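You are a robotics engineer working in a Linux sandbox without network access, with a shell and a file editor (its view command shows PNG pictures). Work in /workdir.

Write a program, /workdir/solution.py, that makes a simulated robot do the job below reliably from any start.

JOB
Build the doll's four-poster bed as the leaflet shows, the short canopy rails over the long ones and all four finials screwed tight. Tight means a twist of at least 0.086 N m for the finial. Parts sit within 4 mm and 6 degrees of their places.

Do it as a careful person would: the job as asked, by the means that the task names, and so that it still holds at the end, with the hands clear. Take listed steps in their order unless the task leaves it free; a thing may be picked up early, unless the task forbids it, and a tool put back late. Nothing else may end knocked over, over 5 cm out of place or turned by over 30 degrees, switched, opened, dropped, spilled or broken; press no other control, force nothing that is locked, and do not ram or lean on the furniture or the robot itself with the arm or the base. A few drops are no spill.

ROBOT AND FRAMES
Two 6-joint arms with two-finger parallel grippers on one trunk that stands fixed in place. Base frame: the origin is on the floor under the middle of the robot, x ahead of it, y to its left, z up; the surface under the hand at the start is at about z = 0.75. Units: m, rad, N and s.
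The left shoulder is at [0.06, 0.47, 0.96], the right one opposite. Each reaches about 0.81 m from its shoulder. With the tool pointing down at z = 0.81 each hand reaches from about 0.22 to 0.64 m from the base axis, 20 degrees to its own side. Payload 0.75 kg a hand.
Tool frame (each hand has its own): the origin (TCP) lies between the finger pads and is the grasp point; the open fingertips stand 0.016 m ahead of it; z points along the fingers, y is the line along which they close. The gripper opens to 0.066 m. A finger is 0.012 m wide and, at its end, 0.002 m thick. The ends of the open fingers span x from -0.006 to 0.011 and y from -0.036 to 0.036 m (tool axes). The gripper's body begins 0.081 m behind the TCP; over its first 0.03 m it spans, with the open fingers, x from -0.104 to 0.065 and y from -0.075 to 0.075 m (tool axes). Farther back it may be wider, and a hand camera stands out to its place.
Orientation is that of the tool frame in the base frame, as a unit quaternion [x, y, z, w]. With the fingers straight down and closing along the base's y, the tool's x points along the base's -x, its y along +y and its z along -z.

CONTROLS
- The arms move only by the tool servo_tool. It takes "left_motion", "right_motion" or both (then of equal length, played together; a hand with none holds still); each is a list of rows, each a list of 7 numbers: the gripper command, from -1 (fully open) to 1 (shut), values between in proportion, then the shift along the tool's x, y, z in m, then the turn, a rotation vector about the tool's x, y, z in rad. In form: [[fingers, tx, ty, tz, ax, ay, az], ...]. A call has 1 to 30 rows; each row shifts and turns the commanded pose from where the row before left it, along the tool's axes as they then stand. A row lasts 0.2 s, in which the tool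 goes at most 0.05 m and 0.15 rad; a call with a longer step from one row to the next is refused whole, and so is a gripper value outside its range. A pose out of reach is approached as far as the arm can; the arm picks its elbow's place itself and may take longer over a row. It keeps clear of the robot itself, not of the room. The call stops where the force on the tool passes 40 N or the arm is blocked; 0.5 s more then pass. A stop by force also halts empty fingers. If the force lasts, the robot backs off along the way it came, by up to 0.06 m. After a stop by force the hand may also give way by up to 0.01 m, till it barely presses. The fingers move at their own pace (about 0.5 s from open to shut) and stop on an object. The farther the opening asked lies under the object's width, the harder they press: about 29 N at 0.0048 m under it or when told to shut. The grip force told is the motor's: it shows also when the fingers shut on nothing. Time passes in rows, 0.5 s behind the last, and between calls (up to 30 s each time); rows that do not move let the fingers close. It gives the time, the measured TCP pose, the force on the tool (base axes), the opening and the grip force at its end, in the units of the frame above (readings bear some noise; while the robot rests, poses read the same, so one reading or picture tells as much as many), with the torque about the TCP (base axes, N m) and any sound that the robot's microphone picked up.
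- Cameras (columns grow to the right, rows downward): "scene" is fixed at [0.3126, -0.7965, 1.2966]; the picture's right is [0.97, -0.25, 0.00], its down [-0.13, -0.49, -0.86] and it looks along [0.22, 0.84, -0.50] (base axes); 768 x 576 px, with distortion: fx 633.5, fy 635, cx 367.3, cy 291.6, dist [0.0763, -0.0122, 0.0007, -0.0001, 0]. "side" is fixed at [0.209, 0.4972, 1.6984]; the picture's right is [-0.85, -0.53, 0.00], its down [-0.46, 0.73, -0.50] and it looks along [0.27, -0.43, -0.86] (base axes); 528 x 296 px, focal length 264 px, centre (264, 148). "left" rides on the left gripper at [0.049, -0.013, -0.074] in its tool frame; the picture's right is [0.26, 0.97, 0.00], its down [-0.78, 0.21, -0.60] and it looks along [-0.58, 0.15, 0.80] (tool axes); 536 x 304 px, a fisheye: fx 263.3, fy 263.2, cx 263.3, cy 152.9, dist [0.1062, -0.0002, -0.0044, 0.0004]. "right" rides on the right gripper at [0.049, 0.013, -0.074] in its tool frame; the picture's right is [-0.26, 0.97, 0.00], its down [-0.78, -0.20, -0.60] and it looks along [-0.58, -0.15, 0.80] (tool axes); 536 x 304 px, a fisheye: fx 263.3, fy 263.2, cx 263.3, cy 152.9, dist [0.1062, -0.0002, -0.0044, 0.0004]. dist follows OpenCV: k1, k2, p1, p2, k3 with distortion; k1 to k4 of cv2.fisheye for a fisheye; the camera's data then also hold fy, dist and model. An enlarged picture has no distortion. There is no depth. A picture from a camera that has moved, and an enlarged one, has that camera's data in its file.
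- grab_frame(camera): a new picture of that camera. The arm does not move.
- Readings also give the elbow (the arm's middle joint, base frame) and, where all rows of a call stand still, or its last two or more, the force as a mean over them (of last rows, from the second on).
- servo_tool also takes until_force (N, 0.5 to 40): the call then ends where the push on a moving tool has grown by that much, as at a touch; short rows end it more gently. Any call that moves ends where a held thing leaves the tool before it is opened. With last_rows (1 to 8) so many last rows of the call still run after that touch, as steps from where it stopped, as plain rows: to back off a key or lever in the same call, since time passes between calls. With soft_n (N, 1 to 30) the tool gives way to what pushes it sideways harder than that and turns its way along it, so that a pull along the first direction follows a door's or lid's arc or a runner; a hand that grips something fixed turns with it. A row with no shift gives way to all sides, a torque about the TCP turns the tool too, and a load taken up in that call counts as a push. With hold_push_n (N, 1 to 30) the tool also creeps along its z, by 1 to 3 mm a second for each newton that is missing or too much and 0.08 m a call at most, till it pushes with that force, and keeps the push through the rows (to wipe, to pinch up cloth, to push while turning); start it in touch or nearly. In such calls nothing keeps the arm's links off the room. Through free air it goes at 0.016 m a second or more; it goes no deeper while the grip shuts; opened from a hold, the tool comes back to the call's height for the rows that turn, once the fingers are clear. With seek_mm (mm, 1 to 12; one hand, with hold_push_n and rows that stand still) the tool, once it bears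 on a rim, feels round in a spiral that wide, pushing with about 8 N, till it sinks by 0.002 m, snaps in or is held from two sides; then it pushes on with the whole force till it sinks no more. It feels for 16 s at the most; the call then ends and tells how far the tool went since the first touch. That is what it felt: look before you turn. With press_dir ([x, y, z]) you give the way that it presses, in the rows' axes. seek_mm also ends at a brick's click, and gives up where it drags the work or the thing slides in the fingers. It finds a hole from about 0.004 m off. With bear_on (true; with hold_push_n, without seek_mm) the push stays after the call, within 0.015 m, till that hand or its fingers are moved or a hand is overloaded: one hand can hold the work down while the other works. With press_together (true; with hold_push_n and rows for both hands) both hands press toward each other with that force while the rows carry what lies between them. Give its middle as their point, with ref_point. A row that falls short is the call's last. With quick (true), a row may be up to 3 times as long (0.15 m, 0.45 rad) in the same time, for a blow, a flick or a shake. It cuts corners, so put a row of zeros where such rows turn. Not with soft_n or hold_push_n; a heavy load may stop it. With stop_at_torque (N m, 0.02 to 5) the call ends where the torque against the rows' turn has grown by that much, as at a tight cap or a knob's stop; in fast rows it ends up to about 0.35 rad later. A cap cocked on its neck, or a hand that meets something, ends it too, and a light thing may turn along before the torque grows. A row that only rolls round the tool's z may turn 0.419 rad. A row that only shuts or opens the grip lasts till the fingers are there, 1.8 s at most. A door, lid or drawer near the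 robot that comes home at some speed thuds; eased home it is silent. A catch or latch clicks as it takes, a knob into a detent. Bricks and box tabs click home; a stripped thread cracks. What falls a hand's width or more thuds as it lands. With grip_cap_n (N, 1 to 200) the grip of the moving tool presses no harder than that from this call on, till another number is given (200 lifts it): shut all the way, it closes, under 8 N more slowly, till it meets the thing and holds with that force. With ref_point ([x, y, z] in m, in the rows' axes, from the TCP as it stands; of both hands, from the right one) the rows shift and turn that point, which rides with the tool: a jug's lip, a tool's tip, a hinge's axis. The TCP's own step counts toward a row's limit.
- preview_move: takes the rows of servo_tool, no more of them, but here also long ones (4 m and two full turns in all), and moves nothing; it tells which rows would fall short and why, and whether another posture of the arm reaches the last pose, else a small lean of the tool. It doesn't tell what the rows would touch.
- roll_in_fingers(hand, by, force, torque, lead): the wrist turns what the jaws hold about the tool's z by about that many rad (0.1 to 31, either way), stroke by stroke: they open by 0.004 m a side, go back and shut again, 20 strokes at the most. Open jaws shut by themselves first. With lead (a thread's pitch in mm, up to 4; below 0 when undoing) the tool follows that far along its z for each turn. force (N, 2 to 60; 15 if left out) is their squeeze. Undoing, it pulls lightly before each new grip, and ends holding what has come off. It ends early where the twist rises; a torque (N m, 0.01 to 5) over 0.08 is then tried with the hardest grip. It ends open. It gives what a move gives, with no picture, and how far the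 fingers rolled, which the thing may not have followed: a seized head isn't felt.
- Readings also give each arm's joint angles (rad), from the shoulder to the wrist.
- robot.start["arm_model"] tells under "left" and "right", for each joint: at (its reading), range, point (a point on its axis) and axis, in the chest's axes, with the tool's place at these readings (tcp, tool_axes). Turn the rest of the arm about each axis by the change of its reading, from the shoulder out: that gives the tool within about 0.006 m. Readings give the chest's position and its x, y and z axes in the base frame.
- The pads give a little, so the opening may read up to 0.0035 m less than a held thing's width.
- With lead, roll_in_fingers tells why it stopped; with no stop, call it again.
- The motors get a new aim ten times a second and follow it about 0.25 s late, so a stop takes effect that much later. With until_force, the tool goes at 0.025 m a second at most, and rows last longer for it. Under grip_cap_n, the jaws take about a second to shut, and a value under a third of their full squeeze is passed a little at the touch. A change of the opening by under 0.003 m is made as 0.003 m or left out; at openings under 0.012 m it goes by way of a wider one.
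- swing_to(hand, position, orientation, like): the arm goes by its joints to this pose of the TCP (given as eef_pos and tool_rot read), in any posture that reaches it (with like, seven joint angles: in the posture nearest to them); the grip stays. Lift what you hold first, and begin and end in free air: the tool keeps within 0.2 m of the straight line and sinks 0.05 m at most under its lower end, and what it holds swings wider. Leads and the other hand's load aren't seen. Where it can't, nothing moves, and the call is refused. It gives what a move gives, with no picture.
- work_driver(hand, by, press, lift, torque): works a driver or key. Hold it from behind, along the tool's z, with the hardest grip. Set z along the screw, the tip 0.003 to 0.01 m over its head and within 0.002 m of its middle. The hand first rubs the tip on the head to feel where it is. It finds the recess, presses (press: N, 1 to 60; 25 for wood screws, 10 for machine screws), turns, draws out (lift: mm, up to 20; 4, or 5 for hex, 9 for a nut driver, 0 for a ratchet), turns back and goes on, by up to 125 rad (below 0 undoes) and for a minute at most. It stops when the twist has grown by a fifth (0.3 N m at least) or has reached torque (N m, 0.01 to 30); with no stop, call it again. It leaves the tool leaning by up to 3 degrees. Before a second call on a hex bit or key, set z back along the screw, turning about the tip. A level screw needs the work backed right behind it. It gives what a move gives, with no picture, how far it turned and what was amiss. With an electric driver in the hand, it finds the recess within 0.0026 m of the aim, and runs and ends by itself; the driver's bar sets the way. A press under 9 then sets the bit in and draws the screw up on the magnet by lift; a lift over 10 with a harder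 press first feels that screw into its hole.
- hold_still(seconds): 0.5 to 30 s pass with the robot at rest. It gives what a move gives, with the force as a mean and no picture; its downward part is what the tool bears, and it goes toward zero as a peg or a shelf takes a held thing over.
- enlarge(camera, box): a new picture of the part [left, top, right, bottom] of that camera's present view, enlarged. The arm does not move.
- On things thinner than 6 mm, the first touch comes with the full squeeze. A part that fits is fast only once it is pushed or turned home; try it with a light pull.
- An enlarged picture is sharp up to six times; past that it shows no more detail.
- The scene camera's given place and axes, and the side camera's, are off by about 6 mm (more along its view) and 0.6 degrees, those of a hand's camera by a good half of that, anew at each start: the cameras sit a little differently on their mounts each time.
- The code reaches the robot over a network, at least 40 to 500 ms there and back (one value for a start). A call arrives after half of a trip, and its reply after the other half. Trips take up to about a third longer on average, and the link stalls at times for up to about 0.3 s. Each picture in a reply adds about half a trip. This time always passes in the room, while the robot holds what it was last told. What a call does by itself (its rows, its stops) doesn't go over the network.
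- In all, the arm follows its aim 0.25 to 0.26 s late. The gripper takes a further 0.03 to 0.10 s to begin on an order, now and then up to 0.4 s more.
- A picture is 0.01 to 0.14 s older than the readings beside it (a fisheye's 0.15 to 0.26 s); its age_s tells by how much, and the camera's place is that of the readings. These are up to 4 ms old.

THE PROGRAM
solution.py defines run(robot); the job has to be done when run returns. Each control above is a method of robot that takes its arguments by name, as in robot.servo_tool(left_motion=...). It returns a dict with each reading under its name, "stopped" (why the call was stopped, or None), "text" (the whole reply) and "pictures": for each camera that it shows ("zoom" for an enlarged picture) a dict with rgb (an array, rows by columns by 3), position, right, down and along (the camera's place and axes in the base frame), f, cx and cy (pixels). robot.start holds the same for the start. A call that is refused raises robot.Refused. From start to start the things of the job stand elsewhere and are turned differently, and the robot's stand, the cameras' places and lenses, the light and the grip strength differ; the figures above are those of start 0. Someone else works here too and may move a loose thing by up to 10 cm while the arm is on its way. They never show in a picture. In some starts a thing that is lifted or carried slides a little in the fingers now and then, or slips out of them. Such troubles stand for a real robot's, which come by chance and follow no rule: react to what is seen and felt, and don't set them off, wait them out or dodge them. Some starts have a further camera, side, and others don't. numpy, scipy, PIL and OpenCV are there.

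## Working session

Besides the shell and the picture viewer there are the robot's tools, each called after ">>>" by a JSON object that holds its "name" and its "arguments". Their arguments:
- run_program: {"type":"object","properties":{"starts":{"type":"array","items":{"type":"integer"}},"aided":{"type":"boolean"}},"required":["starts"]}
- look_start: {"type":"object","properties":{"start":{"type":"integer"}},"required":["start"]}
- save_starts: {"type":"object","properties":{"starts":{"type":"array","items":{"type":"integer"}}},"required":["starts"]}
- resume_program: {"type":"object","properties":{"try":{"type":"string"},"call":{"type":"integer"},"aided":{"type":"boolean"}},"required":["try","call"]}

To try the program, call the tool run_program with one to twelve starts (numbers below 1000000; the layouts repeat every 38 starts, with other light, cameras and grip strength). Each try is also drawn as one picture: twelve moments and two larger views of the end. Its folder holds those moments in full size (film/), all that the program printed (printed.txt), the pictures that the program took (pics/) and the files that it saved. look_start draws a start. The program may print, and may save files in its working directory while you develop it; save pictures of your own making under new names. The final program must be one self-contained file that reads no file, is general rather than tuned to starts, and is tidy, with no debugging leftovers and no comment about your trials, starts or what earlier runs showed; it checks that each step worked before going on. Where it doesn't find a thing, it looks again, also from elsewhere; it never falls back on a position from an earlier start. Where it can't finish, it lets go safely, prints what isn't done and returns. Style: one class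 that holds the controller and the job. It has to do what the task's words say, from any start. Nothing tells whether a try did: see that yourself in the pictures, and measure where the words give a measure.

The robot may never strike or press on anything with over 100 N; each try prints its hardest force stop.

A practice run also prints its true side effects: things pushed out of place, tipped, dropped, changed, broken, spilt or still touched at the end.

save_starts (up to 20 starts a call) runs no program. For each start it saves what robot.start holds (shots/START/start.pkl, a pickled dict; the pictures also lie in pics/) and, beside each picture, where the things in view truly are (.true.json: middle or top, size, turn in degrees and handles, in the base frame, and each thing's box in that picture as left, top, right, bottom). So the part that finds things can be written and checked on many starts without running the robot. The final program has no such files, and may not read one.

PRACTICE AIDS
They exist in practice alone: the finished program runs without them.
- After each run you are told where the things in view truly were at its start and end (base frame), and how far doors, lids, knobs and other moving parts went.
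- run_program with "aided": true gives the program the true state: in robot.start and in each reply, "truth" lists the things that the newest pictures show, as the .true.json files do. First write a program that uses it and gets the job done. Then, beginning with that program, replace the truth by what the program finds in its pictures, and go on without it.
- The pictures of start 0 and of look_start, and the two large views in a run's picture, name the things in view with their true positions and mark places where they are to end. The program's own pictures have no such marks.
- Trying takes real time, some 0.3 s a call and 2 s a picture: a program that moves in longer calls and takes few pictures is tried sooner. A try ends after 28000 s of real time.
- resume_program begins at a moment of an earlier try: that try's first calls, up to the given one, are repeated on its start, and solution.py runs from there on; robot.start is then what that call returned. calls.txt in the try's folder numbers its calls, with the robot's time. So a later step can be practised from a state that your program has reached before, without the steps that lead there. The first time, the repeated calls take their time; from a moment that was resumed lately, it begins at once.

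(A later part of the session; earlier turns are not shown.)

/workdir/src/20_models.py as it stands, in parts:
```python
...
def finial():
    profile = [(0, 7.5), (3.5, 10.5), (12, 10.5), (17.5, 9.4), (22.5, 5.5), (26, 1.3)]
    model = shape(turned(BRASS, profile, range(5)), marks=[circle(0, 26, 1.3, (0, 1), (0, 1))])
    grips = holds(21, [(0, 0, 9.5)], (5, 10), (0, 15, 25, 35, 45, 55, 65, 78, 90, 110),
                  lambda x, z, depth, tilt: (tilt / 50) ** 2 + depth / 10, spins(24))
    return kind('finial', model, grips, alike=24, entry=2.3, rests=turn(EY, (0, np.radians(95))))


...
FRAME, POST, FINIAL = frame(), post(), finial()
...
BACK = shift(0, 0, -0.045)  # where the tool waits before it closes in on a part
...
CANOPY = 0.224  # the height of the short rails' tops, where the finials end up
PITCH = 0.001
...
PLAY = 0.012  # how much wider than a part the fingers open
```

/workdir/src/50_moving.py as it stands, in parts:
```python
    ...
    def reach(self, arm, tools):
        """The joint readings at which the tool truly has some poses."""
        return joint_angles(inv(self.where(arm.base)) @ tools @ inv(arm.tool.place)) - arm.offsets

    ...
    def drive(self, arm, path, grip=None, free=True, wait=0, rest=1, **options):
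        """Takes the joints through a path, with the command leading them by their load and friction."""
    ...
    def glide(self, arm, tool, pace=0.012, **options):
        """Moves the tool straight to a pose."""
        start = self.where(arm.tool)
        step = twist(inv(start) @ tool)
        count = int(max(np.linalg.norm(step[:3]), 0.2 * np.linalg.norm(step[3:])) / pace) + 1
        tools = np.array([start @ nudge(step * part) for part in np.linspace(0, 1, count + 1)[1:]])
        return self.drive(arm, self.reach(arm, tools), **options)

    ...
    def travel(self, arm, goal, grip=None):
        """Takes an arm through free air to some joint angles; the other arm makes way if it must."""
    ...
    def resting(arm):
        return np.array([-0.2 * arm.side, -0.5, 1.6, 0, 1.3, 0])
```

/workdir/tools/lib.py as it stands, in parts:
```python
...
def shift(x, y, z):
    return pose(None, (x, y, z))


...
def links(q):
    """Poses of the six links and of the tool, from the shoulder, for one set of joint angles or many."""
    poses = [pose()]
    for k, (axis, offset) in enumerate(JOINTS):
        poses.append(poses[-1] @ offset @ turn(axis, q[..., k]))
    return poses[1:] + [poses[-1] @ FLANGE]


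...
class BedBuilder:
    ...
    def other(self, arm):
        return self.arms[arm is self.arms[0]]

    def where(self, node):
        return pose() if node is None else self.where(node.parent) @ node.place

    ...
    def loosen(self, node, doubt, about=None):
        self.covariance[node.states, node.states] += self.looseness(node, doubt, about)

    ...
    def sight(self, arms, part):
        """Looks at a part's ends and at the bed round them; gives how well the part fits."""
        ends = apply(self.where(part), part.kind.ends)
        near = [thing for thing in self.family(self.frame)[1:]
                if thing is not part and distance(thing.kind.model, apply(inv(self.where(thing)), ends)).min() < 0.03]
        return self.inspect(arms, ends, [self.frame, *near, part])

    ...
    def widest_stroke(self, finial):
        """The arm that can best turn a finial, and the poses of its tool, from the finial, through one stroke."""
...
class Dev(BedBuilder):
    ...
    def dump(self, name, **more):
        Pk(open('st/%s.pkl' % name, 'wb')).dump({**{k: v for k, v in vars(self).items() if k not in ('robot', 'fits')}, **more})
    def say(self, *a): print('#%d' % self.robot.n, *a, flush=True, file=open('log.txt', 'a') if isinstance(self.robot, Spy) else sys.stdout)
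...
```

```bash
cd /workdir && cat dev/harness.py dev/job.py dev/fin3.py tools/dry.py tools/mk.sh tools/ed.py tools/off.py tools/ov.sh tools/step.sh tools/summ.py
```

```text
# ================================================================ development harness
import pickle, time, io, os, sys, traceback
cv2.setNumThreads(1)
try:
    import threadpoolctl; threadpoolctl.threadpool_limits(1)
except Exception: pass
np.set_printoptions(precision=1, suppress=True, linewidth=200)
KINDS = {k.name: k for k in [FRAME, POST, FINIAL, HEADBOARD, FOOTBOARD, SLAT, LONG_RAIL, SHORT_RAIL, ROBOT_STAND, LEAFLET] + TRAYS}
class Pk(pickle.Pickler):
    def persistent_id(self, o):
        if isinstance(o, Record) and KINDS.get(getattr(o, 'name', None)) is o: return o.name
class Un(pickle.Unpickler):
    def persistent_load(self, n): return KINDS[n]
class Spy:
    def __init__(s, robot): s.r = robot; s.start = robot.start; s.Refused = robot.Refused; s.n = 0; s.truth = {}; s.f = open('replies.pkl', 'wb'); s.last = robot.start
    def __getattr__(s, name):
        def call(**k):
            r = getattr(s.r, name)(**k); s.n += 1; s.last = r
            pickle.dump((s.n, name, k, {a: b for a, b in r.items() if a != 'pictures'}), s.f); s.f.flush()
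            if r.get('truth'): s.truth = r['truth']
            if r.get('stopped'): print('  #%d STOPPED' % s.n, r['stopped'])
            for l in r['text'].split('\n'):
                if not l.startswith(('left_', 'right_', 'chest', 'clock')) and 'joints allow' not in l and name != 'enlarge': print('#%d' % s.n, 'TEXT', l[:300], file=open('log.txt', 'a'))
            return r
        return call
def desc(k, n):
    g = k.grips[n]; p = apply(g, [.003, 0, 0]) * 1e3; return '(%d,%d,%d t%d w%d)' % (*p.round(), round(np.degrees(np.arccos(-g[2, 2]))), k.widths[n] * 1e3)
class Dev(BedBuilder):
    def __init__(self, robot, state=None):
        os.makedirs('st', exist_ok=True); os.makedirs('ov', exist_ok=True)
        if state is None: super().__init__(Spy(robot))
        else:
            self.__dict__.update(Un(open(state, 'rb')).load())
            if robot is not None: self.robot = Spy(robot); self.read(robot.start)
            else: self.robot = Record(n=0, truth={})
    def dump(self, name, **more):
        Pk(open('st/%s.pkl' % name, 'wb')).dump({**{k: v for k, v in vars(self).items() if k not in ('robot', 'fits')}, **more})
    def say(self, *a): print('#%d' % self.robot.n, *a, flush=True, file=open('log.txt', 'a') if isinstance(self.robot, Spy) else sys.stdout)
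    def develop(self, arm, picture):
        if isinstance(self.robot, Spy): self.dump('v%04d' % self.robot.n, shot=(arm.name, picture))
        view = super().develop(arm, picture); view.n = self.robot.n
        view.canvas = cv2.resize(picture['rgb'][..., ::-1], None, fx=2, fy=2, interpolation=cv2.INTER_CUBIC)
        m = cv2.resize((view.arm_depth < 5).astype(np.uint8), view.canvas.shape[1::-1], interpolation=cv2.INTER_NEAREST)
        cv2.drawContours(view.canvas, cv2.findContours(m, cv2.RETR_LIST, cv2.CHAIN_APPROX_NONE)[0], -1, (255, 0, 255), 1)
        cv2.imwrite('ov/%04d.jpg' % view.n, view.canvas)
        return view
    def match(self, view, thing, *a):
        fit = super().match(view, thing, *a)
        if fit: fit.view, fit.thing = view, thing; self.__dict__.setdefault('fits', []).append(fit); del self.fits[:-40]
        return fit
    def paint(self, fit, used, tell=True):
        if getattr(self, 'quiet', False): return
        for u, w in zip(fit.marks.pixel, fit.matched):
            c = ((0, 255, 0) if w > 0.3 else (255, 255, 0)) if used else (0, 0, 255)
            cv2.circle(fit.view.canvas, tuple(np.rint(((u + 0.5) * 2 - 0.5) * 4).astype(int)), 6, c, -1, cv2.LINE_AA, 2)
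        cv2.imwrite('ov/%04d.jpg' % fit.view.n, fit.view.canvas)
        mid = adjoint(shift(*-fit.thing.kind.model.middle)) @ fit.step
        if tell: self.say('   see' if used else '   REJ', fit.view.arm.name[0], fit.thing.kind.name, fit.thing.number, 'n%d q%.2f s%.1f' % (len(fit.matched), fit.quality, fit.surprise), mid * 1e3)
    def learn(self, rates, information, pull):
        for fit in getattr(self, 'fits', []):
            if fit.information is information: self.paint(fit, True)
        super().learn(rates, information, pull)
    def observe(self, view, thing):
        fit = super().observe(view, thing)
        if fit and fit.quality <= CREDIBLE: self.paint(fit, False)
        return fit
    def track(self, views, thing, stray):
        self.quiet, self.trail, was, t = True, [], thing.place, time.process_time()
        q = super().track(views, thing, stray); self.quiet = False; each = []
        for v in views:
            m = self.marks(v, [thing], 5)
            if len(m.pixel) >= 12:
                f = fine_step(v, m, self.looseness(thing, (0.1, 0.1, 0.1, 1, 1, 1)), np.zeros(6), 1); f.view, f.thing = v, thing
                self.paint(f, q and q > CREDIBLE, False); each.append('%s%d:%d/%.2f' % (v.arm.name[0], v.n, len(m.pixel), f.quality))
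        if q is not None: self.say('   trk' if q > CREDIBLE else '   LOST', thing.kind.name, thing.number, 'q%.2f' % q, *each, 'h%d' % len(self.trail), adjoint(shift(*-thing.kind.model.middle)) @ twist(inv(was) @ thing.place) * 1e3, *(['%.2f' % x for x in self.trail] if len(self.trail) > 1 else []))
        return q
    def agreement(self, *a):
        q = super().agreement(*a); self.__dict__.setdefault('trail', []).append(q or 0); return q
    def pick(self, arm, part, n): self.say('pick', arm.name, part.number, desc(part.kind, n)); super().pick(arm, part, n)
    def hand_over(self, g, t, part, n, place): self.say('over', t.name, desc(part.kind, n), place[:3, 3] * 1e3); super().hand_over(g, t, part, n, place)
    def clasp(self, arm, part, width):
        try: super().clasp(arm, part, width)
        finally: self.say('clasp', arm.name, 'opening %.1f of %.1f' % (arm.opening * 1e3, width * 1e3))
    def lower(self, arm, seat, height, aside=0):
        part = arm.load; before = self.offset(part, seat).ravel() * 1e3; o = super().lower(arm, seat, height, aside)
        self.say('lower %.0f' % (height * 1e3), before, '->', o.ravel() * 1e3, 'sd', np.sqrt(np.diag(self.doubt_of_ends(part, seat))) * 1e4, 'aside', np.ravel(aside) * 1e3); return o
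    def install(self, sort, seat):
        super().install(sort, seat)
        part = min((t for t in self.family(self.frame) if t.kind is sort), key=lambda t: np.linalg.norm(t.place[:3, 3] - seat[:3, 3]))
        self.say('DONE', min((twist(inv(s) @ part.place) for s in seat @ sort.alike), key=np.linalg.norm) * 1e3)
    def report(self):
        sd = np.sqrt(np.diag(self.covariance)) * 1e3
        for a in self.arms: self.say(a.name, 'dq', a.offsets * 1e3, sd[a.joints.states], 'cam', twist(inv(CAMERA_MOUNTS[a.name]) @ a.camera.place) * 1e3, sd[a.camera.states], 'base', twist(shift(*-a.shoulder) @ a.base.place) * 1e3)
        for t in self.things: self.say(t.number, t.kind.name, apply(self.where(t), t.kind.model.middle) * 1e3, np.degrees(rotvec(self.where(t))), 'rel', twist(t.place) * 1e3)
def run(robot):
    import json
    cfg = json.load(open('/workdir/dev/cfg.json')); t = time.process_time()
    d = Dev(robot, cfg.get('state'))
    try:
        if not cfg.get('state'): d.survey()
        for k in cfg['steps']:
            d.dump('step%02d' % k); d.say('=== STEP', k, STEPS[k][0].name, 'cpu %.0f' % (time.process_time() - t), time.strftime('%X'))
            d.install(*STEPS[k])
    except Exception: traceback.print_exc(file=sys.stdout)
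    d.report(); d.dump('end'); d.say('cpu', time.process_time() - t)
def run(robot):
    import json
    cfg = json.load(open('/workdir/dev/cfg.json'))
    d = Dev(robot, '/workdir/runs/012_start%s/st/end.pkl' % os.getcwd().split('start')[-1].split('_')[0])
    try:
        for a in d.arms: d.travel(a, d.resting(a))
        F = [d.add_thing(FINIAL, None, pose(), 0) for _ in range(4)]
        d.find_finials(d.arms[1], apply(d.where(d.trays[2]), (0, -0.08, 0))[:2])
        for k in cfg['steps']:
            d.dump('step%02d' % k); d.say('=== STEP', k, STEPS[k][0].name, time.strftime('%X'))
            d.install(*STEPS[k])
    except Exception: traceback.print_exc(file=sys.stdout)
    d.dump('end')
# kinematic dry run of the planner on the known layouts: dry.py start...
import sys; sys.path.insert(0,'/workdir/tools')
from off import *
import json
class Fake:
    def __init__(s,st): s.start=st; s.calls=0; s.rows=0
class Dry(BedBuilder):
    def say(s,*a): pass
    def drive(s,arm,path,grip=None,**k):
        s.robot.calls+=1; s.robot.rows+=len(path)
        if grip is not None: arm.grip=arm.opening=grip
        if len(path):
            if not ((np.array(path)>JOINT_RANGE[0]-0.09)&(np.array(path)<JOINT_RANGE[1]+0.09)).all() and s.frame: s.out.append('RANGE!')
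            arm.q=arm.aim=np.array(path[-1]); s.pose_joints(arm)
    def clasp(s,arm,part,width): arm.opening=width-0.001
    def inspect(s,arm,point,things,radius=0): return [0.9]*len(things)
    def photograph(s,*a): return None
    def pick(s,arm,part,n): s.out.append('pick %s%s'%(arm.name[0],desc(part.kind,n))); super().pick(arm,part,n)
    def hand_over(s,g,t,part,n,place): s.out.append('over %s%s'%(t.name[0],desc(part.kind,n))); super().hand_over(g,t,part,n,place)
    def set_down(s,arm,part,place): s.out.append('down %s up%.0f'%((place[:2,3]*100).round(),place[2,2])); super().set_down(arm,part,place); s.reset(part,None,place,1)
    def insert(s,arm,seat):
        part=arm.load; tool=lambda h: s.where(s.frame)@shift(0,0,h)@seat@inv(part.place)
        s.travel(arm,s.reach(arm,tool(part.kind.entry+HOVER)))
        s.watch(s.other(arm),apply(s.where(s.frame)@shift(0,0,part.kind.entry+.006)@seat,part.kind.ends),np.eye(3)*1e-7)
        s.glide(arm,tool(0)); s.out.append('q2 %.2f q4 %.2f'%(arm.q[2],arm.q[4])); s.let_go(arm,s.frame)
def desc(k,n):
    g=k.grips[n]; p=apply(g,[.003,0,0])*1e3; return '(%d,%d,%d t%d w%d)'%(*p.round(),round(np.degrees(np.arccos(-g[2,2]))),k.widths[n]*1e3)
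def world(s,F=None):
    st=pickle.load(open(f'/workdir/shots/{s}/start.pkl','rb')); best={}
    for f in glob.glob(f'/workdir/shots/{s}/pics/*.true.json'):
        j=json.load(open(f)); j=j if isinstance(j,list) else j.get('things',j)
        for name in {t['name'] for t in j}:
            L=[t for t in j if t['name']==name]
            if len(L)>len(best.get(name,[])): best[name]=L
    d=Dry(Fake(st)); d.floor=TABLE; d.out=[]
    P=lambda t: shift(*t['centre'][:2],TABLE)@turn(EZ,np.radians(-abs(t['yaw']) if t['yaw']<0 else t['yaw']-180))
    d.frame=d.add_thing(FRAME,None,P(best['doll bed frame'][0]),0.1)
    d.keep_outs.append(d.add_node(None,shift(*d.frame.place[:3,3])@turn(EZ,-np.pi/2),0,kind=LEAFLET))
    for sort,name in zip(TRAYS,('long canopy rail','bed slat','doll bed headboard')):
        c=sort.contents[0][1][:2,3]; t=d.add_thing(sort,None,P(min(best[name],key=lambda t:t['centre'][0]))@shift(*-c,0),0.1); d.trays.append(t)
        for k,p in sort.contents: d.add_thing(k,t,p,0.1)
    r=np.random.default_rng(s); n=0
    while n<4:
        p=apply(t.place,[r.uniform(-.15,.15),r.uniform(-.17,-.06),0]); g=d.ground(p+0.016*np.mgrid[-1:2,-1:2,0:1].reshape(3,-1).T,d.things)
        if np.ptp(g)<1e-3 and g[0]<.76: d.add_thing(FINIAL,None,shift(*p[:2],g[0])@turn(EZ,r.uniform(0,7))@FINIAL.rests[r.random()<.7],0.1); n+=1
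    for a in d.arms: a.q=a.aim=d.resting(a); d.pose_joints(a)
    return d
if __name__=='__main__':
  verbose='-v' in sys.argv
  for s in [int(a) for a in sys.argv[1:] if a!='-v']:
    d=world(s); T=time.process_time(); tot=[]
    for k,(sort,seat) in enumerate(STEPS):
        d.out=[]; t=time.process_time(); bad=False
        try: d.insert(*d.fetch([x for x in d.things if x.kind is sort and x.parent is not d.frame],seat@sort.alike))
        except RuntimeError as e:
            d.out.append('FAIL %s'%e); part=([a.load for a in d.arms if a.load]+[x for x in d.things if x.kind is sort and x.parent is not d.frame])[0]; d.reset(part,d.frame,seat,.1)
            for a in d.arms: a.load=None; a.q=d.resting(a); d.pose_joints(a)
        tot+=d.out
        if verbose or any('FAIL' in o or '!' in o for o in d.out): print(' ',s,k,sort.name,*d.out,'%.1fs'%(time.process_time()-t))
    print(s,d.frame.place[:2,3]*1e3,'calls',d.robot.calls,'rows',d.robot.rows,'overs',sum(o[:4]=='over' for o in tot),'downs',sum(o[:4]=='down' for o in tot),'cpu %.0f'%(time.process_time()-T),flush=True)
#!/bin/sh
# tools/mk.sh [dev/script.py]  -> solution.py (final if no script)
cd /workdir
if [ -n "$1" ]; then cat $(ls src/*.py | grep -v 90_run) dev/harness.py "$@" > solution.py; else cat src/*.py > solution.py; fi
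cat $(ls src/*.py | grep -v 90_run) dev/harness.py > tools/lib.py
python3 -m py_compile solution.py && wc -l solution.py
def sub(f,a,b,n=1):
    p='/workdir/'+(f if '/' in f else __import__('glob').glob('/workdir/src/'+f+'*')[0][9:]); s=open(p).read()
    assert s.count(a)>=1 and (n==0 or s.count(a)==n),(f,s.count(a),a[:60]); open(p,'w').write(s.replace(a,b))
def fn(f,name,new):
    "replace a whole function or method"
    import re
    p='/workdir/'+(f if '/' in f else __import__('glob').glob('/workdir/src/'+f+'*')[0][9:]); L=open(p).read().split('\n')
    i=[k for k,l in enumerate(L) if re.match(r'\s*def '+name+r'\(',l)]; assert len(i)==1,(name,i); i=i[0]
    ind=len(L[i])-len(L[i].lstrip()); j=i+1
    while j<len(L) and (not L[j].strip() or len(L[j])-len(L[j].lstrip())>ind): j+=1
    while not L[j-1].strip(): j-=1
    if L[i-1].strip().startswith('@'): i-=1
    L[i:j]=new.strip('\n').split('\n') if new else []
    if not new: del L[i-(1 if ind else 2):i]
    open(p,'w').write('\n'.join(L))
import os,sys,glob
os.environ['OMP_NUM_THREADS']='1'
sys.path.insert(0,'/workdir/tools')
from lib import *
os.makedirs('/workdir/tmp/off',exist_ok=True); os.chdir('/workdir/tmp/off')
def rundir(r): return glob.glob('/workdir/runs/%03d_start%s'%tuple([int(r.split('.')[0]),r.split('.')[1]]))[0]
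def shots(r): return [int(f[-8:-4]) for f in sorted(glob.glob(rundir(r)+'/st/v*.pkl'))]
def load(r,n,state=None):
    "state just before picture n (or another state, with the arms of that picture)"
    d=Dev(None,rundir(r)+'/st/v%04d.pkl'%n); name,pic=d.shot
    if state:
        e=Dev(None,rundir(r)+'/st/%s.pkl'%state)
        for a,b in zip(e.arms,d.arms): a.q,a.opening=b.q,b.opening; e.reset(a.tool,a.joints,pose(),np.repeat([.2,1.3],3)); e.pose_joints(a)
        d=e
    d.robot.n=n; arm=d.arms[name=='right']
    return d,d.develop(arm,pic)
def mont(files,cols=3,w=620,out='/workdir/tmp/a.png'): os.system('python3 /workdir/tools/mont.py %s %d %d %s'%(out,cols,w,' '.join(f if isinstance(f,str) else 'ov/%04d.jpg'%f for f in files)))
def replies(r):
    f=open(rundir(r)+'/replies.pkl','rb'); out={}
    while 1:
        try: e=pickle.load(f); out[e[0]]=e[1:]
        except Exception: return out
def extra(rep): return [l for l in rep['text'].split('\n') if not l.startswith(('left','right','chest','clock'))]
#!/bin/sh
# tools/ov.sh run.start cols width n n n
r=$(printf '/workdir/runs/%03d_start%s' ${1%.*} ${1#*.}); c=$2; w=$3; shift 3
cd $r/ov; python3 /workdir/tools/mont.py /workdir/tmp/a.png $c $w $(for n in "$@"; do printf '%04d.jpg ' $n; done)
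#!/bin/sh
# step.sh run.start step [pattern]
r=$(printf '/workdir/runs/%03d_start%s' ${1%.*} ${1#*.})
awk -v k=$2 '/=== STEP/{p=($4==k)} p' $r/log.txt | grep -E "${3:-lower|pick|over|DONE|STEP|MISHAP}" | sed 's/  */ /g; s/\[ /[/g' | cut -c1-200
import sys,glob,re
for r in sys.argv[1:]:
  for d in sorted(glob.glob('/workdir/runs/%03d_start*'%int(r)),key=lambda s:int(s.split('start')[1])):
    t=open(d+'/log.txt').read(); out=[]
    for s in t.split('=== STEP')[1:]:
        out.append('%s:%d%s%s'%(s.split()[0],len(re.findall(r'lower \d',s)),'+%d'%(len(re.findall(r'lower -',s))-1) if len(re.findall(r'lower -',s))>1 else '','L'*min(3,s.count('LOST'))+'o'*s.count(' over ')+'M'*s.count('MISHAP')))
    print(d.split('/')[-1],*out)
```

View /workdir/start0/pics/000_scene.png

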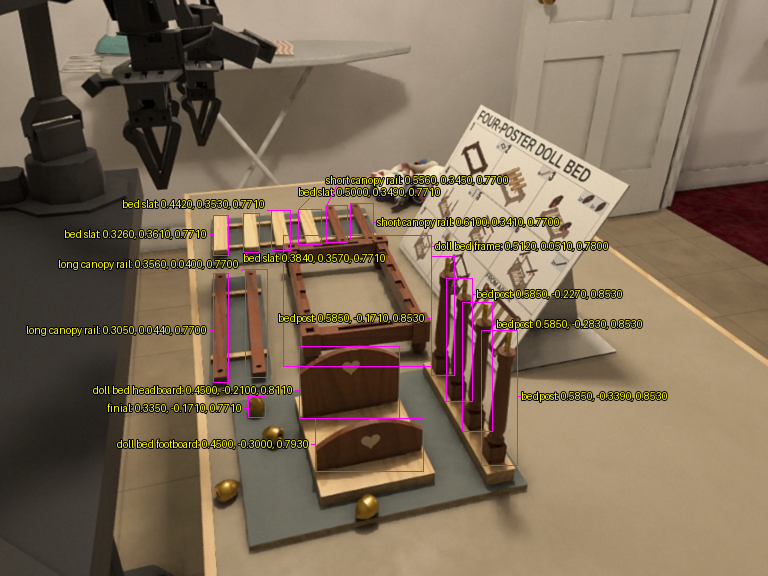

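```bash
cd /workdir && ls runs && ls runs/016_start0 && du -sh runs && df -h . | tail -1 && grep -v -E "trk |see |LOST" runs/016_start0/log.txt | cut -c1-220 | tail -60
```

```text
002_start0
003_start0
004_start0
004_start1
004_start5
004_start9
005_start0
006_start0
006_start1
007_start0
007_start1
008_start0
009_start0
010_start0
010_start14
010_start9
011_start0
011_start9
012_start0
012_start1
012_start14
012_start2
012_start5
012_start9
013_start0
014_start0
015_start0
016_start0
calls.txt
film
film.png
log.txt
ov
pics
printed.txt
replies.pkl
solution.py
st
3.6G	runs
/dev/vda        252G  5.5G   76G   7% /
#80 cap 4 tz -0.026 open 20.6 gf 5.2 [0.1 0.6 0.4] [135.9  80.7 226.4] [([0.517, 0.049, 0.78], -94.0), ([0.335, -0.171, 0.771], -90.0)]
#83 cap 4 tz -0.045 open 19.9 gf 3.4 [-0.4 -0.1 -1. ] [135.6  80.6 226.2] [([0.517, 0.049, 0.78], -94.0), ([0.335, -0.171, 0.771], -90.0)]
#86 cap 4 tz -0.071 open 20.0 gf 2.4 [-0.1  1.7 -0.6] [135.3  80.5 225.9] [([0.517, 0.049, 0.78], -94.0), ([0.335, -0.171, 0.771], -90.0)]
#89 cap 4 tz -0.055 open 20.9 gf 3.4 [-0.7  1.4 -0.5] [135.1  80.6 225.7] [([0.517, 0.049, 0.78], -94.0), ([0.335, -0.171, 0.771], -90.0)]
#92 cap 4 tz -0.053 open 20.0 gf 3.9 [-0.6  1.3 -1. ] [135.2  80.6 225.4] [([0.517, 0.049, 0.78], -94.0), ([0.335, -0.171, 0.771], -90.0)]
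#95 cap 4 tz -0.008 open 20.4 gf 2.9 [-0.1  1.1 -0.4] [135.1  80.6 225.1] [([0.517, 0.049, 0.78], -94.0), ([0.335, -0.171, 0.771], -90.0)]
#98 cap 4 tz -0.061 open 20.6 gf 3.7 [-0.9  1.4  0.1] [135.1  80.6 224.9] [([0.517, 0.049, 0.78], -94.0), ([0.335, -0.171, 0.771], -90.0)]
#101 cap 4 tz -0.009 open 19.7 gf 5.1 [-1.8  1.3 -0.5] [135.6  80.6 224.6] [([0.517, 0.049, 0.78], -94.0), ([0.335, -0.171, 0.771], -90.0)]
#104 cap 4 tz -0.034 open 20.7 gf 2.8 [-1.   1.3  0.1] [135.5  80.6 224.3] [([0.517, 0.049, 0.78], -94.0), ([0.335, -0.171, 0.771], -90.0)]
#107 cap 4 tz -0.055 open 20.4 gf 2.2 [ 0.5 -0.2  0.3] [135.2  80.6 224. ] [([0.517, 0.049, 0.78], -94.0), ([0.335, -0.171, 0.771], -90.0)]
#110 cap 4 tz -0.009 open 20.2 gf 3.5 [-0.5  0.6  0.5] [135.   80.6 224. ] [([0.517, 0.049, 0.78], -94.0), ([0.335, -0.171, 0.771], -90.0)]
#113 cap 4 tz -0.068 open 20.3 gf 1.9 [ 0.5 -0.5  0.6] [135.   80.7 224. ] [([0.517, 0.049, 0.78], -94.0), ([0.335, -0.171, 0.771], -90.0)]
#116 cap 4 tz 0.072 open 20.6 gf 3.0 [-1.1  0.1  0.4] [134.8  80.7 224.1] [([0.517, 0.049, 0.78], -94.0), ([0.335, -0.171, 0.771], -90.0)]
#119 cap 4 tz 0.021 open 20.4 gf 2.7 [-0.2 -0.5  0.1] [134.8  80.7 224.1] [([0.517, 0.049, 0.78], -94.0), ([0.335, -0.171, 0.771], -90.0)]
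#122 cap 6 tz 0.025 open 20.4 gf 4.2 [ 0.9 -0.2  0.3] [135.1  80.7 224. ] [([0.517, 0.049, 0.78], -94.0), ([0.335, -0.171, 0.771], -90.0)]
#125 cap 6 tz 0.047 open 20.2 gf 3.7 [-0.1  0.1  0.1] [135.1  80.7 224. ] [([0.517, 0.049, 0.78], -94.0), ([0.335, -0.171, 0.771], -90.0)]
#128 cap 8 tz 0.082 open 19.9 gf 6.1 [ 1.4 -0.6  0.3] [135.3  79.  223.9] [([0.516, 0.048, 0.78], -95.0), ([0.335, -0.171, 0.771], -90.0)]
#131 cap 8 tz 0.044 open 20.4 gf 7.3 [-0.8 -0.7  0. ] [135.6  78.9 224. ] [([0.516, 0.048, 0.78], -95.0), ([0.335, -0.171, 0.771], -90.0)]
#134 cap 10 tz -0.076 open 19.6 gf 8.5 [ 0.2 -0.4  0.1] [135.3  78.9 224.1] [([0.514, 0.048, 0.78], -96.0), ([0.335, -0.171, 0.771], -90.0)]
#137 cap 10 tz -0.098 open 19.0 gf 8.5 [ 2.  -1.2  0.2] [135.7  79.1 224. ] [([0.512, 0.047, 0.78], -96.0), ([0.335, -0.171, 0.771], -90.0)]
#140 cap 13 tz 0.035 open 16.8 gf 11.3 [ 1.9 -2.1  0.9] [141.3  73.9 223.9] [([0.507, 0.045, 0.78], -98.0), ([0.335, -0.171, 0.771], -90.0)]
#143 cap 13 tz -0.006 open 16.7 gf 11.4 [ 1.5 -0.9  0.8] [142.2  70.4 224. ] [([0.504, 0.044, 0.78], -100.0), ([0.335, -0.171, 0.771], -90.0)]
#146 cap 16 tz -0.002 open 16.7 gf 15.0 [ 1.  -2.1  0.8] [142.8  64.8 224.2] [([0.501, 0.042, 0.78], -101.0), ([0.335, -0.171, 0.771], -90.0)]
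#149 cap 16 tz 0.044 open 16.2 gf 13.8 [ 3.2 -3.2  1.2] [154.2  58.1 223.9] [([0.498, 0.041, 0.78], -102.0), ([0.335, -0.171, 0.771], -90.0)]
#152 cap 20 tz 0.022 open 14.1 gf 15.8 [ 2.7 -3.5  1.7] [164.9  50.  224. ] [([0.496, 0.034, 0.78], -106.0), ([0.335, -0.171, 0.771], -90.0)]
#155 cap 20 tz 0.022 open 14.1 gf 16.2 [ 3.7 -1.7  2.3] [176.7  42.2 223.9] [([0.496, 0.026, 0.78], -109.0), ([0.335, -0.171, 0.771], -90.0)]
#158 cap 25 tz 0.008 open 15.0 gf 19.5 [ 2.4 -3.4  1.3] [187.8  35.4 224. ] [([0.495, 0.022, 0.78], -111.0), ([0.334, -0.173, 0.771], -90.0)]
#161 cap 200 tz -0.098 open 15.1 gf 29.1 [ 2.6 -3.   5.9] [187.7  29.7 223.9] [([0.517, 0.019, 0.78], -120.0), ([0.334, -0.176, 0.771], -91.0)]
#162 DONE [-52.7  50.3  -5.8  17.5  10.5  -3.6]
#162 === STEP 17 finial 07:43:11
#162 pick right 29 (0,0,20 t0 w21)
#167 clasp right opening 18.8 of 21.0
#189 lower -3 [-0.7  0.2  6.7] -> [ 0.1  0.5 -1.5] sd [6.8 7.3 4.1] aside [0.]
#199 lower -3 [ 0.1  0.5 -1.5] -> [-0.8 -0.6 -4.3] sd [7.2 7.9 4. ] aside [0.]
#208 stroke right 45 0.0 [  82.7   64.8   81.9    2.6  166.  -285.6   82.4   64.8   82.     2.6  166.   290.1]
#213 cap 4 tz -0.030 open 20.4 gf 3.6 [0.1 0.8 0.4] [132.6 -79.1 224.1] [([0.517, 0.019, 0.78], -120.0), ([0.419, -0.075, 0.987], 97.0)]
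#218 cap 4 tz -0.034 open 19.2 gf 4.7 [0.3 0.3 0.5] [132.5 -78.4 224.1] [([0.517, 0.019, 0.78], -120.0), ([0.42, -0.075, 0.987], 129.0)]
#223 cap 4 tz -0.045 open 20.4 gf 2.6 [0.1 0.3 0.2] [132.2 -78.3 224.1] [([0.517, 0.019, 0.78], -120.0), ([0.42, -0.075, 0.987], 162.0)]
#228 cap 4 tz -0.036 open 20.7 gf 3.7 [-1.4 -0.3  0.6] [132.8 -79.5 224.1] [([0.517, 0.019, 0.78], -120.0), ([0.419, -0.076, 0.987], -161.0)]
#233 cap 4 tz -0.005 open 19.9 gf 2.7 [-0.8  1.1  0. ] [133.3 -80.9 224. ] [([0.517, 0.019, 0.78], -120.0), ([0.417, -0.076, 0.987], -136.0)]
#238 cap 4 tz -0.069 open 19.9 gf 3.2 [-0.6  0.6  1. ] [134.1 -82.2 224.1] [([0.517, 0.019, 0.78], -120.0), ([0.416, -0.077, 0.987], -101.0)]
#243 cap 4 tz -0.046 open 20.4 gf 3.2 [-0.6  1.4 -0.8] [134.4 -83.5 224.1] [([0.517, 0.019, 0.78], -120.0), ([0.415, -0.077, 0.987], -66.0)]
#246 cap 4 tz -0.034 open 20.6 gf 3.2 [-0.5  1.3  1.1] [132.1 -84.8 224. ] [([0.517, 0.019, 0.78], -120.0), ([0.414, -0.074, 0.987], -149.0)]
#249 cap 4 tz -0.025 open 20.9 gf 3.4 [-1.6  1.4  1.3] [131.7 -85.3 224. ] [([0.517, 0.019, 0.78], -120.0), ([0.413, -0.074, 0.987], 129.0)]
#252 cap 6 tz 0.015 open 20.3 gf 8.2 [-1.1  1.   0.5] [129.8 -87.  224.1] [([0.517, 0.019, 0.78], -120.0), ([0.412, -0.072, 0.987], 48.0)]
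#255 cap 6 tz -0.043 open 20.0 gf 5.5 [-0.5  0.8  1.7] [127.5 -88.4 224.1] [([0.517, 0.019, 0.78], -120.0), ([0.411, -0.069, 0.987], -36.0)]
#258 cap 8 tz -0.024 open 19.7 gf 7.5 [-0.5  1.2  0.5] [127.5 -88.4 224. ] [([0.517, 0.019, 0.78], -120.0), ([0.411, -0.069, 0.987], -119.0)]
#261 cap 8 tz -0.037 open 20.2 gf 5.0 [-0.6  1.8  1. ] [125.2 -89.5 224.2] [([0.517, 0.019, 0.78], -120.0), ([0.409, -0.067, 0.987], 158.0)]
#264 cap 10 tz -0.011 open 20.3 gf 7.9 [-1.2  0.3  0.5] [124.5 -91.2 224.1] [([0.517, 0.019, 0.78], -120.0), ([0.408, -0.066, 0.987], 76.0)]
#267 cap 10 tz -0.052 open 20.4 gf 8.5 [0.6 1.2 1.9] [123.1 -91.  224.1] [([0.517, 0.019, 0.78], -120.0), ([0.408, -0.064, 0.987], -7.0)]
#269 TEXT heard: thud
#270 cap 13 tz -0.032 open 20.2 gf 10.7 [0.8 1.  1.6] [123.1 -90.9 224. ] [([0.517, 0.019, 0.78], -120.0), ([0.414, -0.052, 0.807], -32.0)]
#273 cap 13 tz -0.039 open 0.0 gf 23.0 [-0.6  0.8  0.8] [123.1 -91.  224. ] [([0.517, 0.019, 0.78], -120.0), ([0.414, -0.052, 0.807], -32.0)]
#276 cap 16 tz -0.007 open 0.1 gf 0.0 [-1.1  1.8  0.9] [123.1 -91.  224. ] [([0.517, 0.019, 0.78], -120.0), ([0.414, -0.052, 0.807], -32.0)]
#279 cap 16 tz -0.031 open 0.8 gf 0.0 [0.9 1.4 0.5] [123.1 -91.  224. ] [([0.517, 0.019, 0.78], -120.0), ([0.414, -0.052, 0.807], -32.0)]
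#282 cap 20 tz -0.027 open 0.0 gf 3.8 [-0.7  1.6  0.7] [123.1 -91.  224. ] [([0.517, 0.019, 0.78], -120.0), ([0.414, -0.052, 0.807], -32.0)]
#285 cap 20 tz 0.002 open 0.0 gf 4.8 [-0.8  1.5  0.6] [123.1 -91.  224. ] [([0.517, 0.019, 0.78], -120.0), ([0.414, -0.052, 0.807], -32.0)]
#288 cap 25 tz -0.052 open 0.0 gf 12.4 [-0.2  1.9  2. ] [123.1 -91.  224. ] [([0.517, 0.019, 0.78], -120.0), ([0.414, -0.052, 0.807], -32.0)]
#291 cap 200 tz -0.049 open 0.0 gf 22.4 [-0.2  1.1  1.7] [123.1 -91.  224. ] [([0.517, 0.019, 0.78], -120.0), ([0.414, -0.052, 0.807], -32.0)]
#292 DONE [ 13.7  -8.6  -5.7 -10.4  10.6   5.4]
```

```bash
cd /workdir && cat > dev/fin4.py <<'EOF'
def tighten(self, finial):
    arm, stroke = self.widest_stroke(finial)
    opening, advance = FINIAL.widths[0] + PLAY, PITCH * (len(stroke) - 2) / 48
    tools = lambda: self.where(self.frame) @ shift(*finial.place[:3, 3]) @ stroke
    def tell(t, look=True):
        r = self.robot.last
        t = t + ' tz %.3f tv %.3f open %.1f gf %.1f yaw %.0f' % (np.array(r[arm.name + '_ft_torque']) @ links(arm.q)[-1][:3, 2], r[arm.name + '_ft_torque'][2], arm.opening * 1e3, r[arm.name + '_grip_force'], np.degrees(np.arctan2(*self.where(arm.tool)[1::-1, 1])))
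        if look:
            self.loosen(finial, (0.5, 0.5, 0.2, 5, 5, 0)); self.sight([arm], finial)
        self.say(t, finial.place[:3, 3] * 1e3, [(t['centre'], t['yaw']) for t in self.robot.truth if t['name'] in ('finial', 'doll bed frame')] if look else '')
    self.travel(self.other(arm), self.resting(self.other(arm)))
    self.travel(arm, self.reach(arm, tools()[0] @ BACK), opening)
    self.sight([arm], finial)
    self.glide(arm, tools()[0], pace=0.008)
    self.say('stroke', arm.name, len(stroke), np.degrees(np.arccos(-stroke[0][2, 2])))
    for k in range(int(0.0075 / advance)):
        stopped = None
        try: self.drive(arm, self.reach(arm, tools()), 0, free=False, wait=1, rest=2, grip_cap_n=6, stop_at_torque=0.04)
        except RuntimeError as e: stopped = str(e)
        tell('run %s' % stopped, bool(stopped))
        q = self.reach(arm, tools()); at = np.abs(q - arm.q).sum(1).argmin()
        self.drive(arm, q[at::-1], opening, wait=1, grip_cap_n=200)
        finial.place = shift(0, 0, max(-advance, CANOPY - finial.place[2, 3])) @ finial.place
        tell('  back')
        if stopped and finial.place[2, 3] < CANOPY + 0.0005: break
    self.dump('home')
    for cap in (4, 7, 10, 15, 200):
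        q = self.reach(arm, tools())
        self.drive(arm, q[:1], 0, free=False, wait=1, rest=2, grip_cap_n=cap); tell('cap %d' % cap, False)
        for j in range(1, 9, 2):
            self.drive(arm, q[j:j + 2], 0, free=False, rest=2, grip_cap_n=cap); tell('cap %d' % cap, j in (3, 7))
        self.drive(arm, q[8::-1], opening, wait=1, grip_cap_n=200); tell('  back')
    self.glide(arm, self.where(arm.tool) @ BACK)
Dev.tighten = tighten
EOF
echo '{"steps":[17]}' > dev/cfg.json; tools/mk.sh dev/fin4.py dev/fin3.py
```

```text
1727 solution.py
```

>>> {"name": "resume_program", "arguments": {"try": "012_start0", "call": 654, "aided": true}}

```text
start 0: the program ran to its end; ended at 1535 s after 134 calls; force stops 0; side effects: none; picture: runs/017_start0/film.png
truly, at the start (base frame, m): doll bed frame middle [0.512, 0.051, 0.78], turned -94.0 degrees; bed slat middle [0.326, 0.361, 0.771], turned -94.0 degrees; bed slat middle [0.384, 0.357, 0.771], turned -94.0 degrees; bed slat middle [0.442, 0.353, 0.771], turned -94.0 degrees; bed slat middle [0.5, 0.349, 0.771], turned -94.0 degrees; doll bed headboard middle [0.45, -0.21, 0.811], turned -90.0 degrees; doll bed footboard middle [0.45, -0.3, 0.793], turned -90.0 degrees; bedpost middle [0.585, -0.171, 0.853], turned -90.0 degrees; bedpost middle [0.585, -0.227, 0.853], turned -90.0 degrees; bedpost middle [0.585, -0.283, 0.853], turned -90.0 degrees; bedpost middle [0.585, -0.339, 0.853], turned -90.0 degrees; long canopy rail middle [0.305, 0.044, 0.77], turned -94.0 degrees; short canopy rail middle [0.556, 0.345, 0.77], turned -94.0 degrees; long canopy rail middle [0.356, 0.04, 0.77], turned -94.0 degrees; short canopy rail middle [0.61, 0.341, 0.77], turned -94.0 degrees;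 finial middle [0.335, -0.171, 0.771], turned -90.0 degrees
truly, at the end (base frame, m): doll bed frame middle [0.518, 0.051, 0.78], turned -95.0 degrees; bed slat middle [0.515, 0.022, 0.805], turned 175.0 degrees; bed slat middle [0.525, 0.137, 0.805], turned -5.0 degrees; bed slat middle [0.52, 0.08, 0.805], turned -5.0 degrees; bed slat middle [0.51, -0.036, 0.805], turned -5.0 degrees; doll bed headboard middle [0.529, 0.185, 0.845], turned 85.0 degrees; doll bed footboard middle [0.506, -0.084, 0.827], turned -95.0 degrees; bedpost middle [0.427, -0.077, 0.888], turned -8.0 degrees; bedpost middle [0.586, -0.093, 0.888], turned -95.0 degrees; bedpost middle [0.448, 0.192, 0.888], turned -94.0 degrees; bedpost middle [0.609, 0.177, 0.888], turned -5.0 degrees; long canopy rail middle [0.436, 0.057, 0.962], turned -95.0 degrees; short canopy rail middle [0.528, 0.184, 0.97], turned -5.0 degrees; long canopy rail middle [0.598, 0.041, 0.962], turned -95.0 degrees; short canopy rail middle [0.506, -0.087, 0.97], turned 173.0 degrees; finial middle [0.426, -0.077, 0.987], turned 90.0 degrees
```

```bash
cd /workdir; cat runs/017_start0/printed.txt | tail; grep -v -E "trk |see " runs/017_start0/log.txt | cut -c1-220 | sed 's/  */ /g' | grep -v " back" | tail -60
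```

```text
#13 === STEP 17 finial 07:56:07
#13 pick right 29 (0,-3,19 t15 w21)
#20 clasp right opening 20.0 of 21.0
#31 lower -3 [-0.1 -0.7 7.1] -> [0.3 0.2 0.2] sd [2.1 3.3 2. ] aside [0.]
#34 lower -3 [0.3 0.2 0.2] -> [0.2 0.1 0.1] sd [2.2 3.6 2. ] aside [0.]
#43 stroke right 25 15.000000000000018
#44 run None tz -0.017 tv 0.070 open 19.7 gf 6.5 yaw 48 [134.1 -78.1 229.9] 
#47 run None tz -0.043 tv 0.120 open 19.7 gf 5.5 yaw 48 [134.2 -79.5 229.7] 
#50 run None tz -0.079 tv 0.130 open 19.9 gf 4.9 yaw 48 [134.4 -79.6 229.2] 
#53 run None tz -0.058 tv 0.120 open 19.9 gf 4.8 yaw 48 [134.7 -79.5 228.6] 
#56 run None tz -0.042 tv 0.110 open 19.7 gf 7.9 yaw 48 [135. -79.5 228.1] 
#59 run None tz -0.021 tv 0.090 open 19.7 gf 7.6 yaw 48 [135. -79.4 227.5] 
#62 run None tz -0.027 tv 0.100 open 19.7 gf 7.7 yaw 48 [135.1 -79.3 227. ] 
#65 run None tz -0.036 tv 0.110 open 19.7 gf 8.4 yaw 48 [135.3 -79.2 226.5] 
#68 run None tz -0.027 tv 0.110 open 19.9 gf 6.3 yaw 48 [135.2 -79.6 226. ] 
#71 run None tz -0.028 tv -0.040 open 19.9 gf 4.9 yaw 48 [134.9 -79.3 225.5] 
#74 run None tz -0.028 tv 0.090 open 20.0 gf 4.4 yaw 48 [135. -79.2 225. ] 
#77 run None tz -0.109 tv 0.180 open 19.9 gf 7.7 yaw 48 [135.1 -79.3 224.5] 
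#80 run None tz 0.010 tv 0.050 open 19.5 gf 3.6 yaw 48 [135.1 -79.3 224. ] 
#82 LOST short rail 20 q0.46 r82:172/0.46 h3 [-0. 0. 0. 0. 0. 0.] 0.46 0.56 0.56
#83 run None tz -0.093 tv 0.160 open 20.0 gf 4.5 yaw 48 [134.9 -79.2 224. ] 
#86 run None tz -0.080 tv 0.140 open 20.4 gf 6.1 yaw 48 [135. -79.2 223.9] 
#89 cap 4 tz 0.021 tv 0.050 open 20.7 gf 3.6 yaw -132 [134.8 -79.2 224. ] 
#90 cap 4 tz -0.046 tv 0.130 open 20.6 gf 3.3 yaw -147 [134.8 -79.2 224. ] 
#92 cap 4 tz -0.053 tv 0.110 open 20.3 gf 2.2 yaw -162 [134.8 -79.2 224.1] [([0.517, 0.05, 0.78], -95.0), ([0.427, -0.077, 0.987], -138.0)]
#93 cap 4 tz -0.062 tv 0.130 open 20.7 gf 3.5 yaw -177 [134.8 -79.2 224.1] 
#95 cap 4 tz -0.051 tv 0.110 open 20.6 gf 3.3 yaw 168 [135.2 -79.9 223.8] [([0.517, 0.05, 0.78], -95.0), ([0.426, -0.078, 0.987], -138.0)]
#98 cap 7 tz -0.090 tv 0.000 open 20.4 gf 7.5 yaw -132 [135.1 -79.7 223.7] 
#99 cap 7 tz -0.061 tv 0.120 open 20.3 gf 7.0 yaw -147 [135.1 -79.7 223.7] 
#101 cap 7 tz -0.093 tv 0.160 open 19.0 gf 8.1 yaw -162 [135.2 -80.1 223.6] [([0.517, 0.05, 0.78], -95.0), ([0.426, -0.078, 0.987], -139.0)]
#102 cap 7 tz -0.084 tv 0.140 open 19.2 gf 8.4 yaw -177 [135.2 -80.1 223.6] 
#104 cap 7 tz -0.071 tv 0.130 open 19.2 gf 8.7 yaw 168 [135.3 -80.3 223.5] [([0.517, 0.05, 0.78], -95.0), ([0.426, -0.078, 0.987], -167.0)]
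#107 cap 10 tz 0.076 tv -0.060 open 20.0 gf 8.0 yaw -132 [135. -80.1 223.5] 
#108 cap 10 tz -0.121 tv 0.160 open 19.0 gf 8.6 yaw -147 [135. -80.1 223.5] 
#110 cap 10 tz -0.143 tv 0.210 open 19.2 gf 8.6 yaw -161 [135.4 -80.4 223.3] [([0.518, 0.051, 0.78], -95.0), ([0.426, -0.078, 0.987], 178.0)]
#111 cap 10 tz -0.149 tv 0.200 open 19.5 gf 9.9 yaw -177 [135.4 -80.4 223.3] 
#113 cap 10 tz -0.086 tv 0.160 open 20.4 gf 8.5 yaw 168 [135.5 -80.7 223.3] [([0.518, 0.051, 0.78], -95.0), ([0.426, -0.078, 0.987], 166.0)]
#116 cap 15 tz -0.019 tv 0.050 open 19.5 gf 12.9 yaw -132 [134.9 -80.3 223.3] 
#117 cap 15 tz -0.143 tv 0.200 open 19.5 gf 12.8 yaw -147 [134.9 -80.3 223.3] 
#119 cap 15 tz -0.140 tv 0.210 open 19.5 gf 13.0 yaw -162 [133.7 -80.5 223.7] [([0.518, 0.051, 0.78], -95.0), ([0.427, -0.077, 0.988], 138.0)]
#120 cap 15 tz -0.127 tv 0.190 open 19.7 gf 14.3 yaw -177 [133.7 -80.5 223.7] 
#122 cap 15 tz -0.042 tv 0.110 open 20.2 gf 14.8 yaw 168 [135.7 -80.6 224.1] [([0.518, 0.051, 0.78], -95.0), ([0.426, -0.079, 0.988], 126.0)]
#125 cap 200 tz -0.069 tv -0.050 open 19.6 gf 28.9 yaw -132 [135.3 -80.2 223.8] 
#126 cap 200 tz -0.139 tv 0.180 open 19.7 gf 29.1 yaw -147 [135.3 -80.2 223.8] 
#128 cap 200 tz -0.155 tv 0.220 open 19.7 gf 29.3 yaw -161 [135.1 -80.3 223.8] [([0.518, 0.051, 0.78], -95.0), ([0.427, -0.077, 0.987], 104.0)]
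#129 cap 200 tz -0.143 tv 0.220 open 19.9 gf 29.1 yaw -176 [135.1 -80.3 223.8] 
#131 cap 200 tz -0.071 tv 0.130 open 19.5 gf 28.9 yaw 168 [135.5 -80.6 223.6] [([0.518, 0.051, 0.78], -95.0), ([0.426, -0.078, 0.987], 89.0)]
#134 DONE [ -0.6 -0.1 -6. -35.1 -5.3 -2.1]
```

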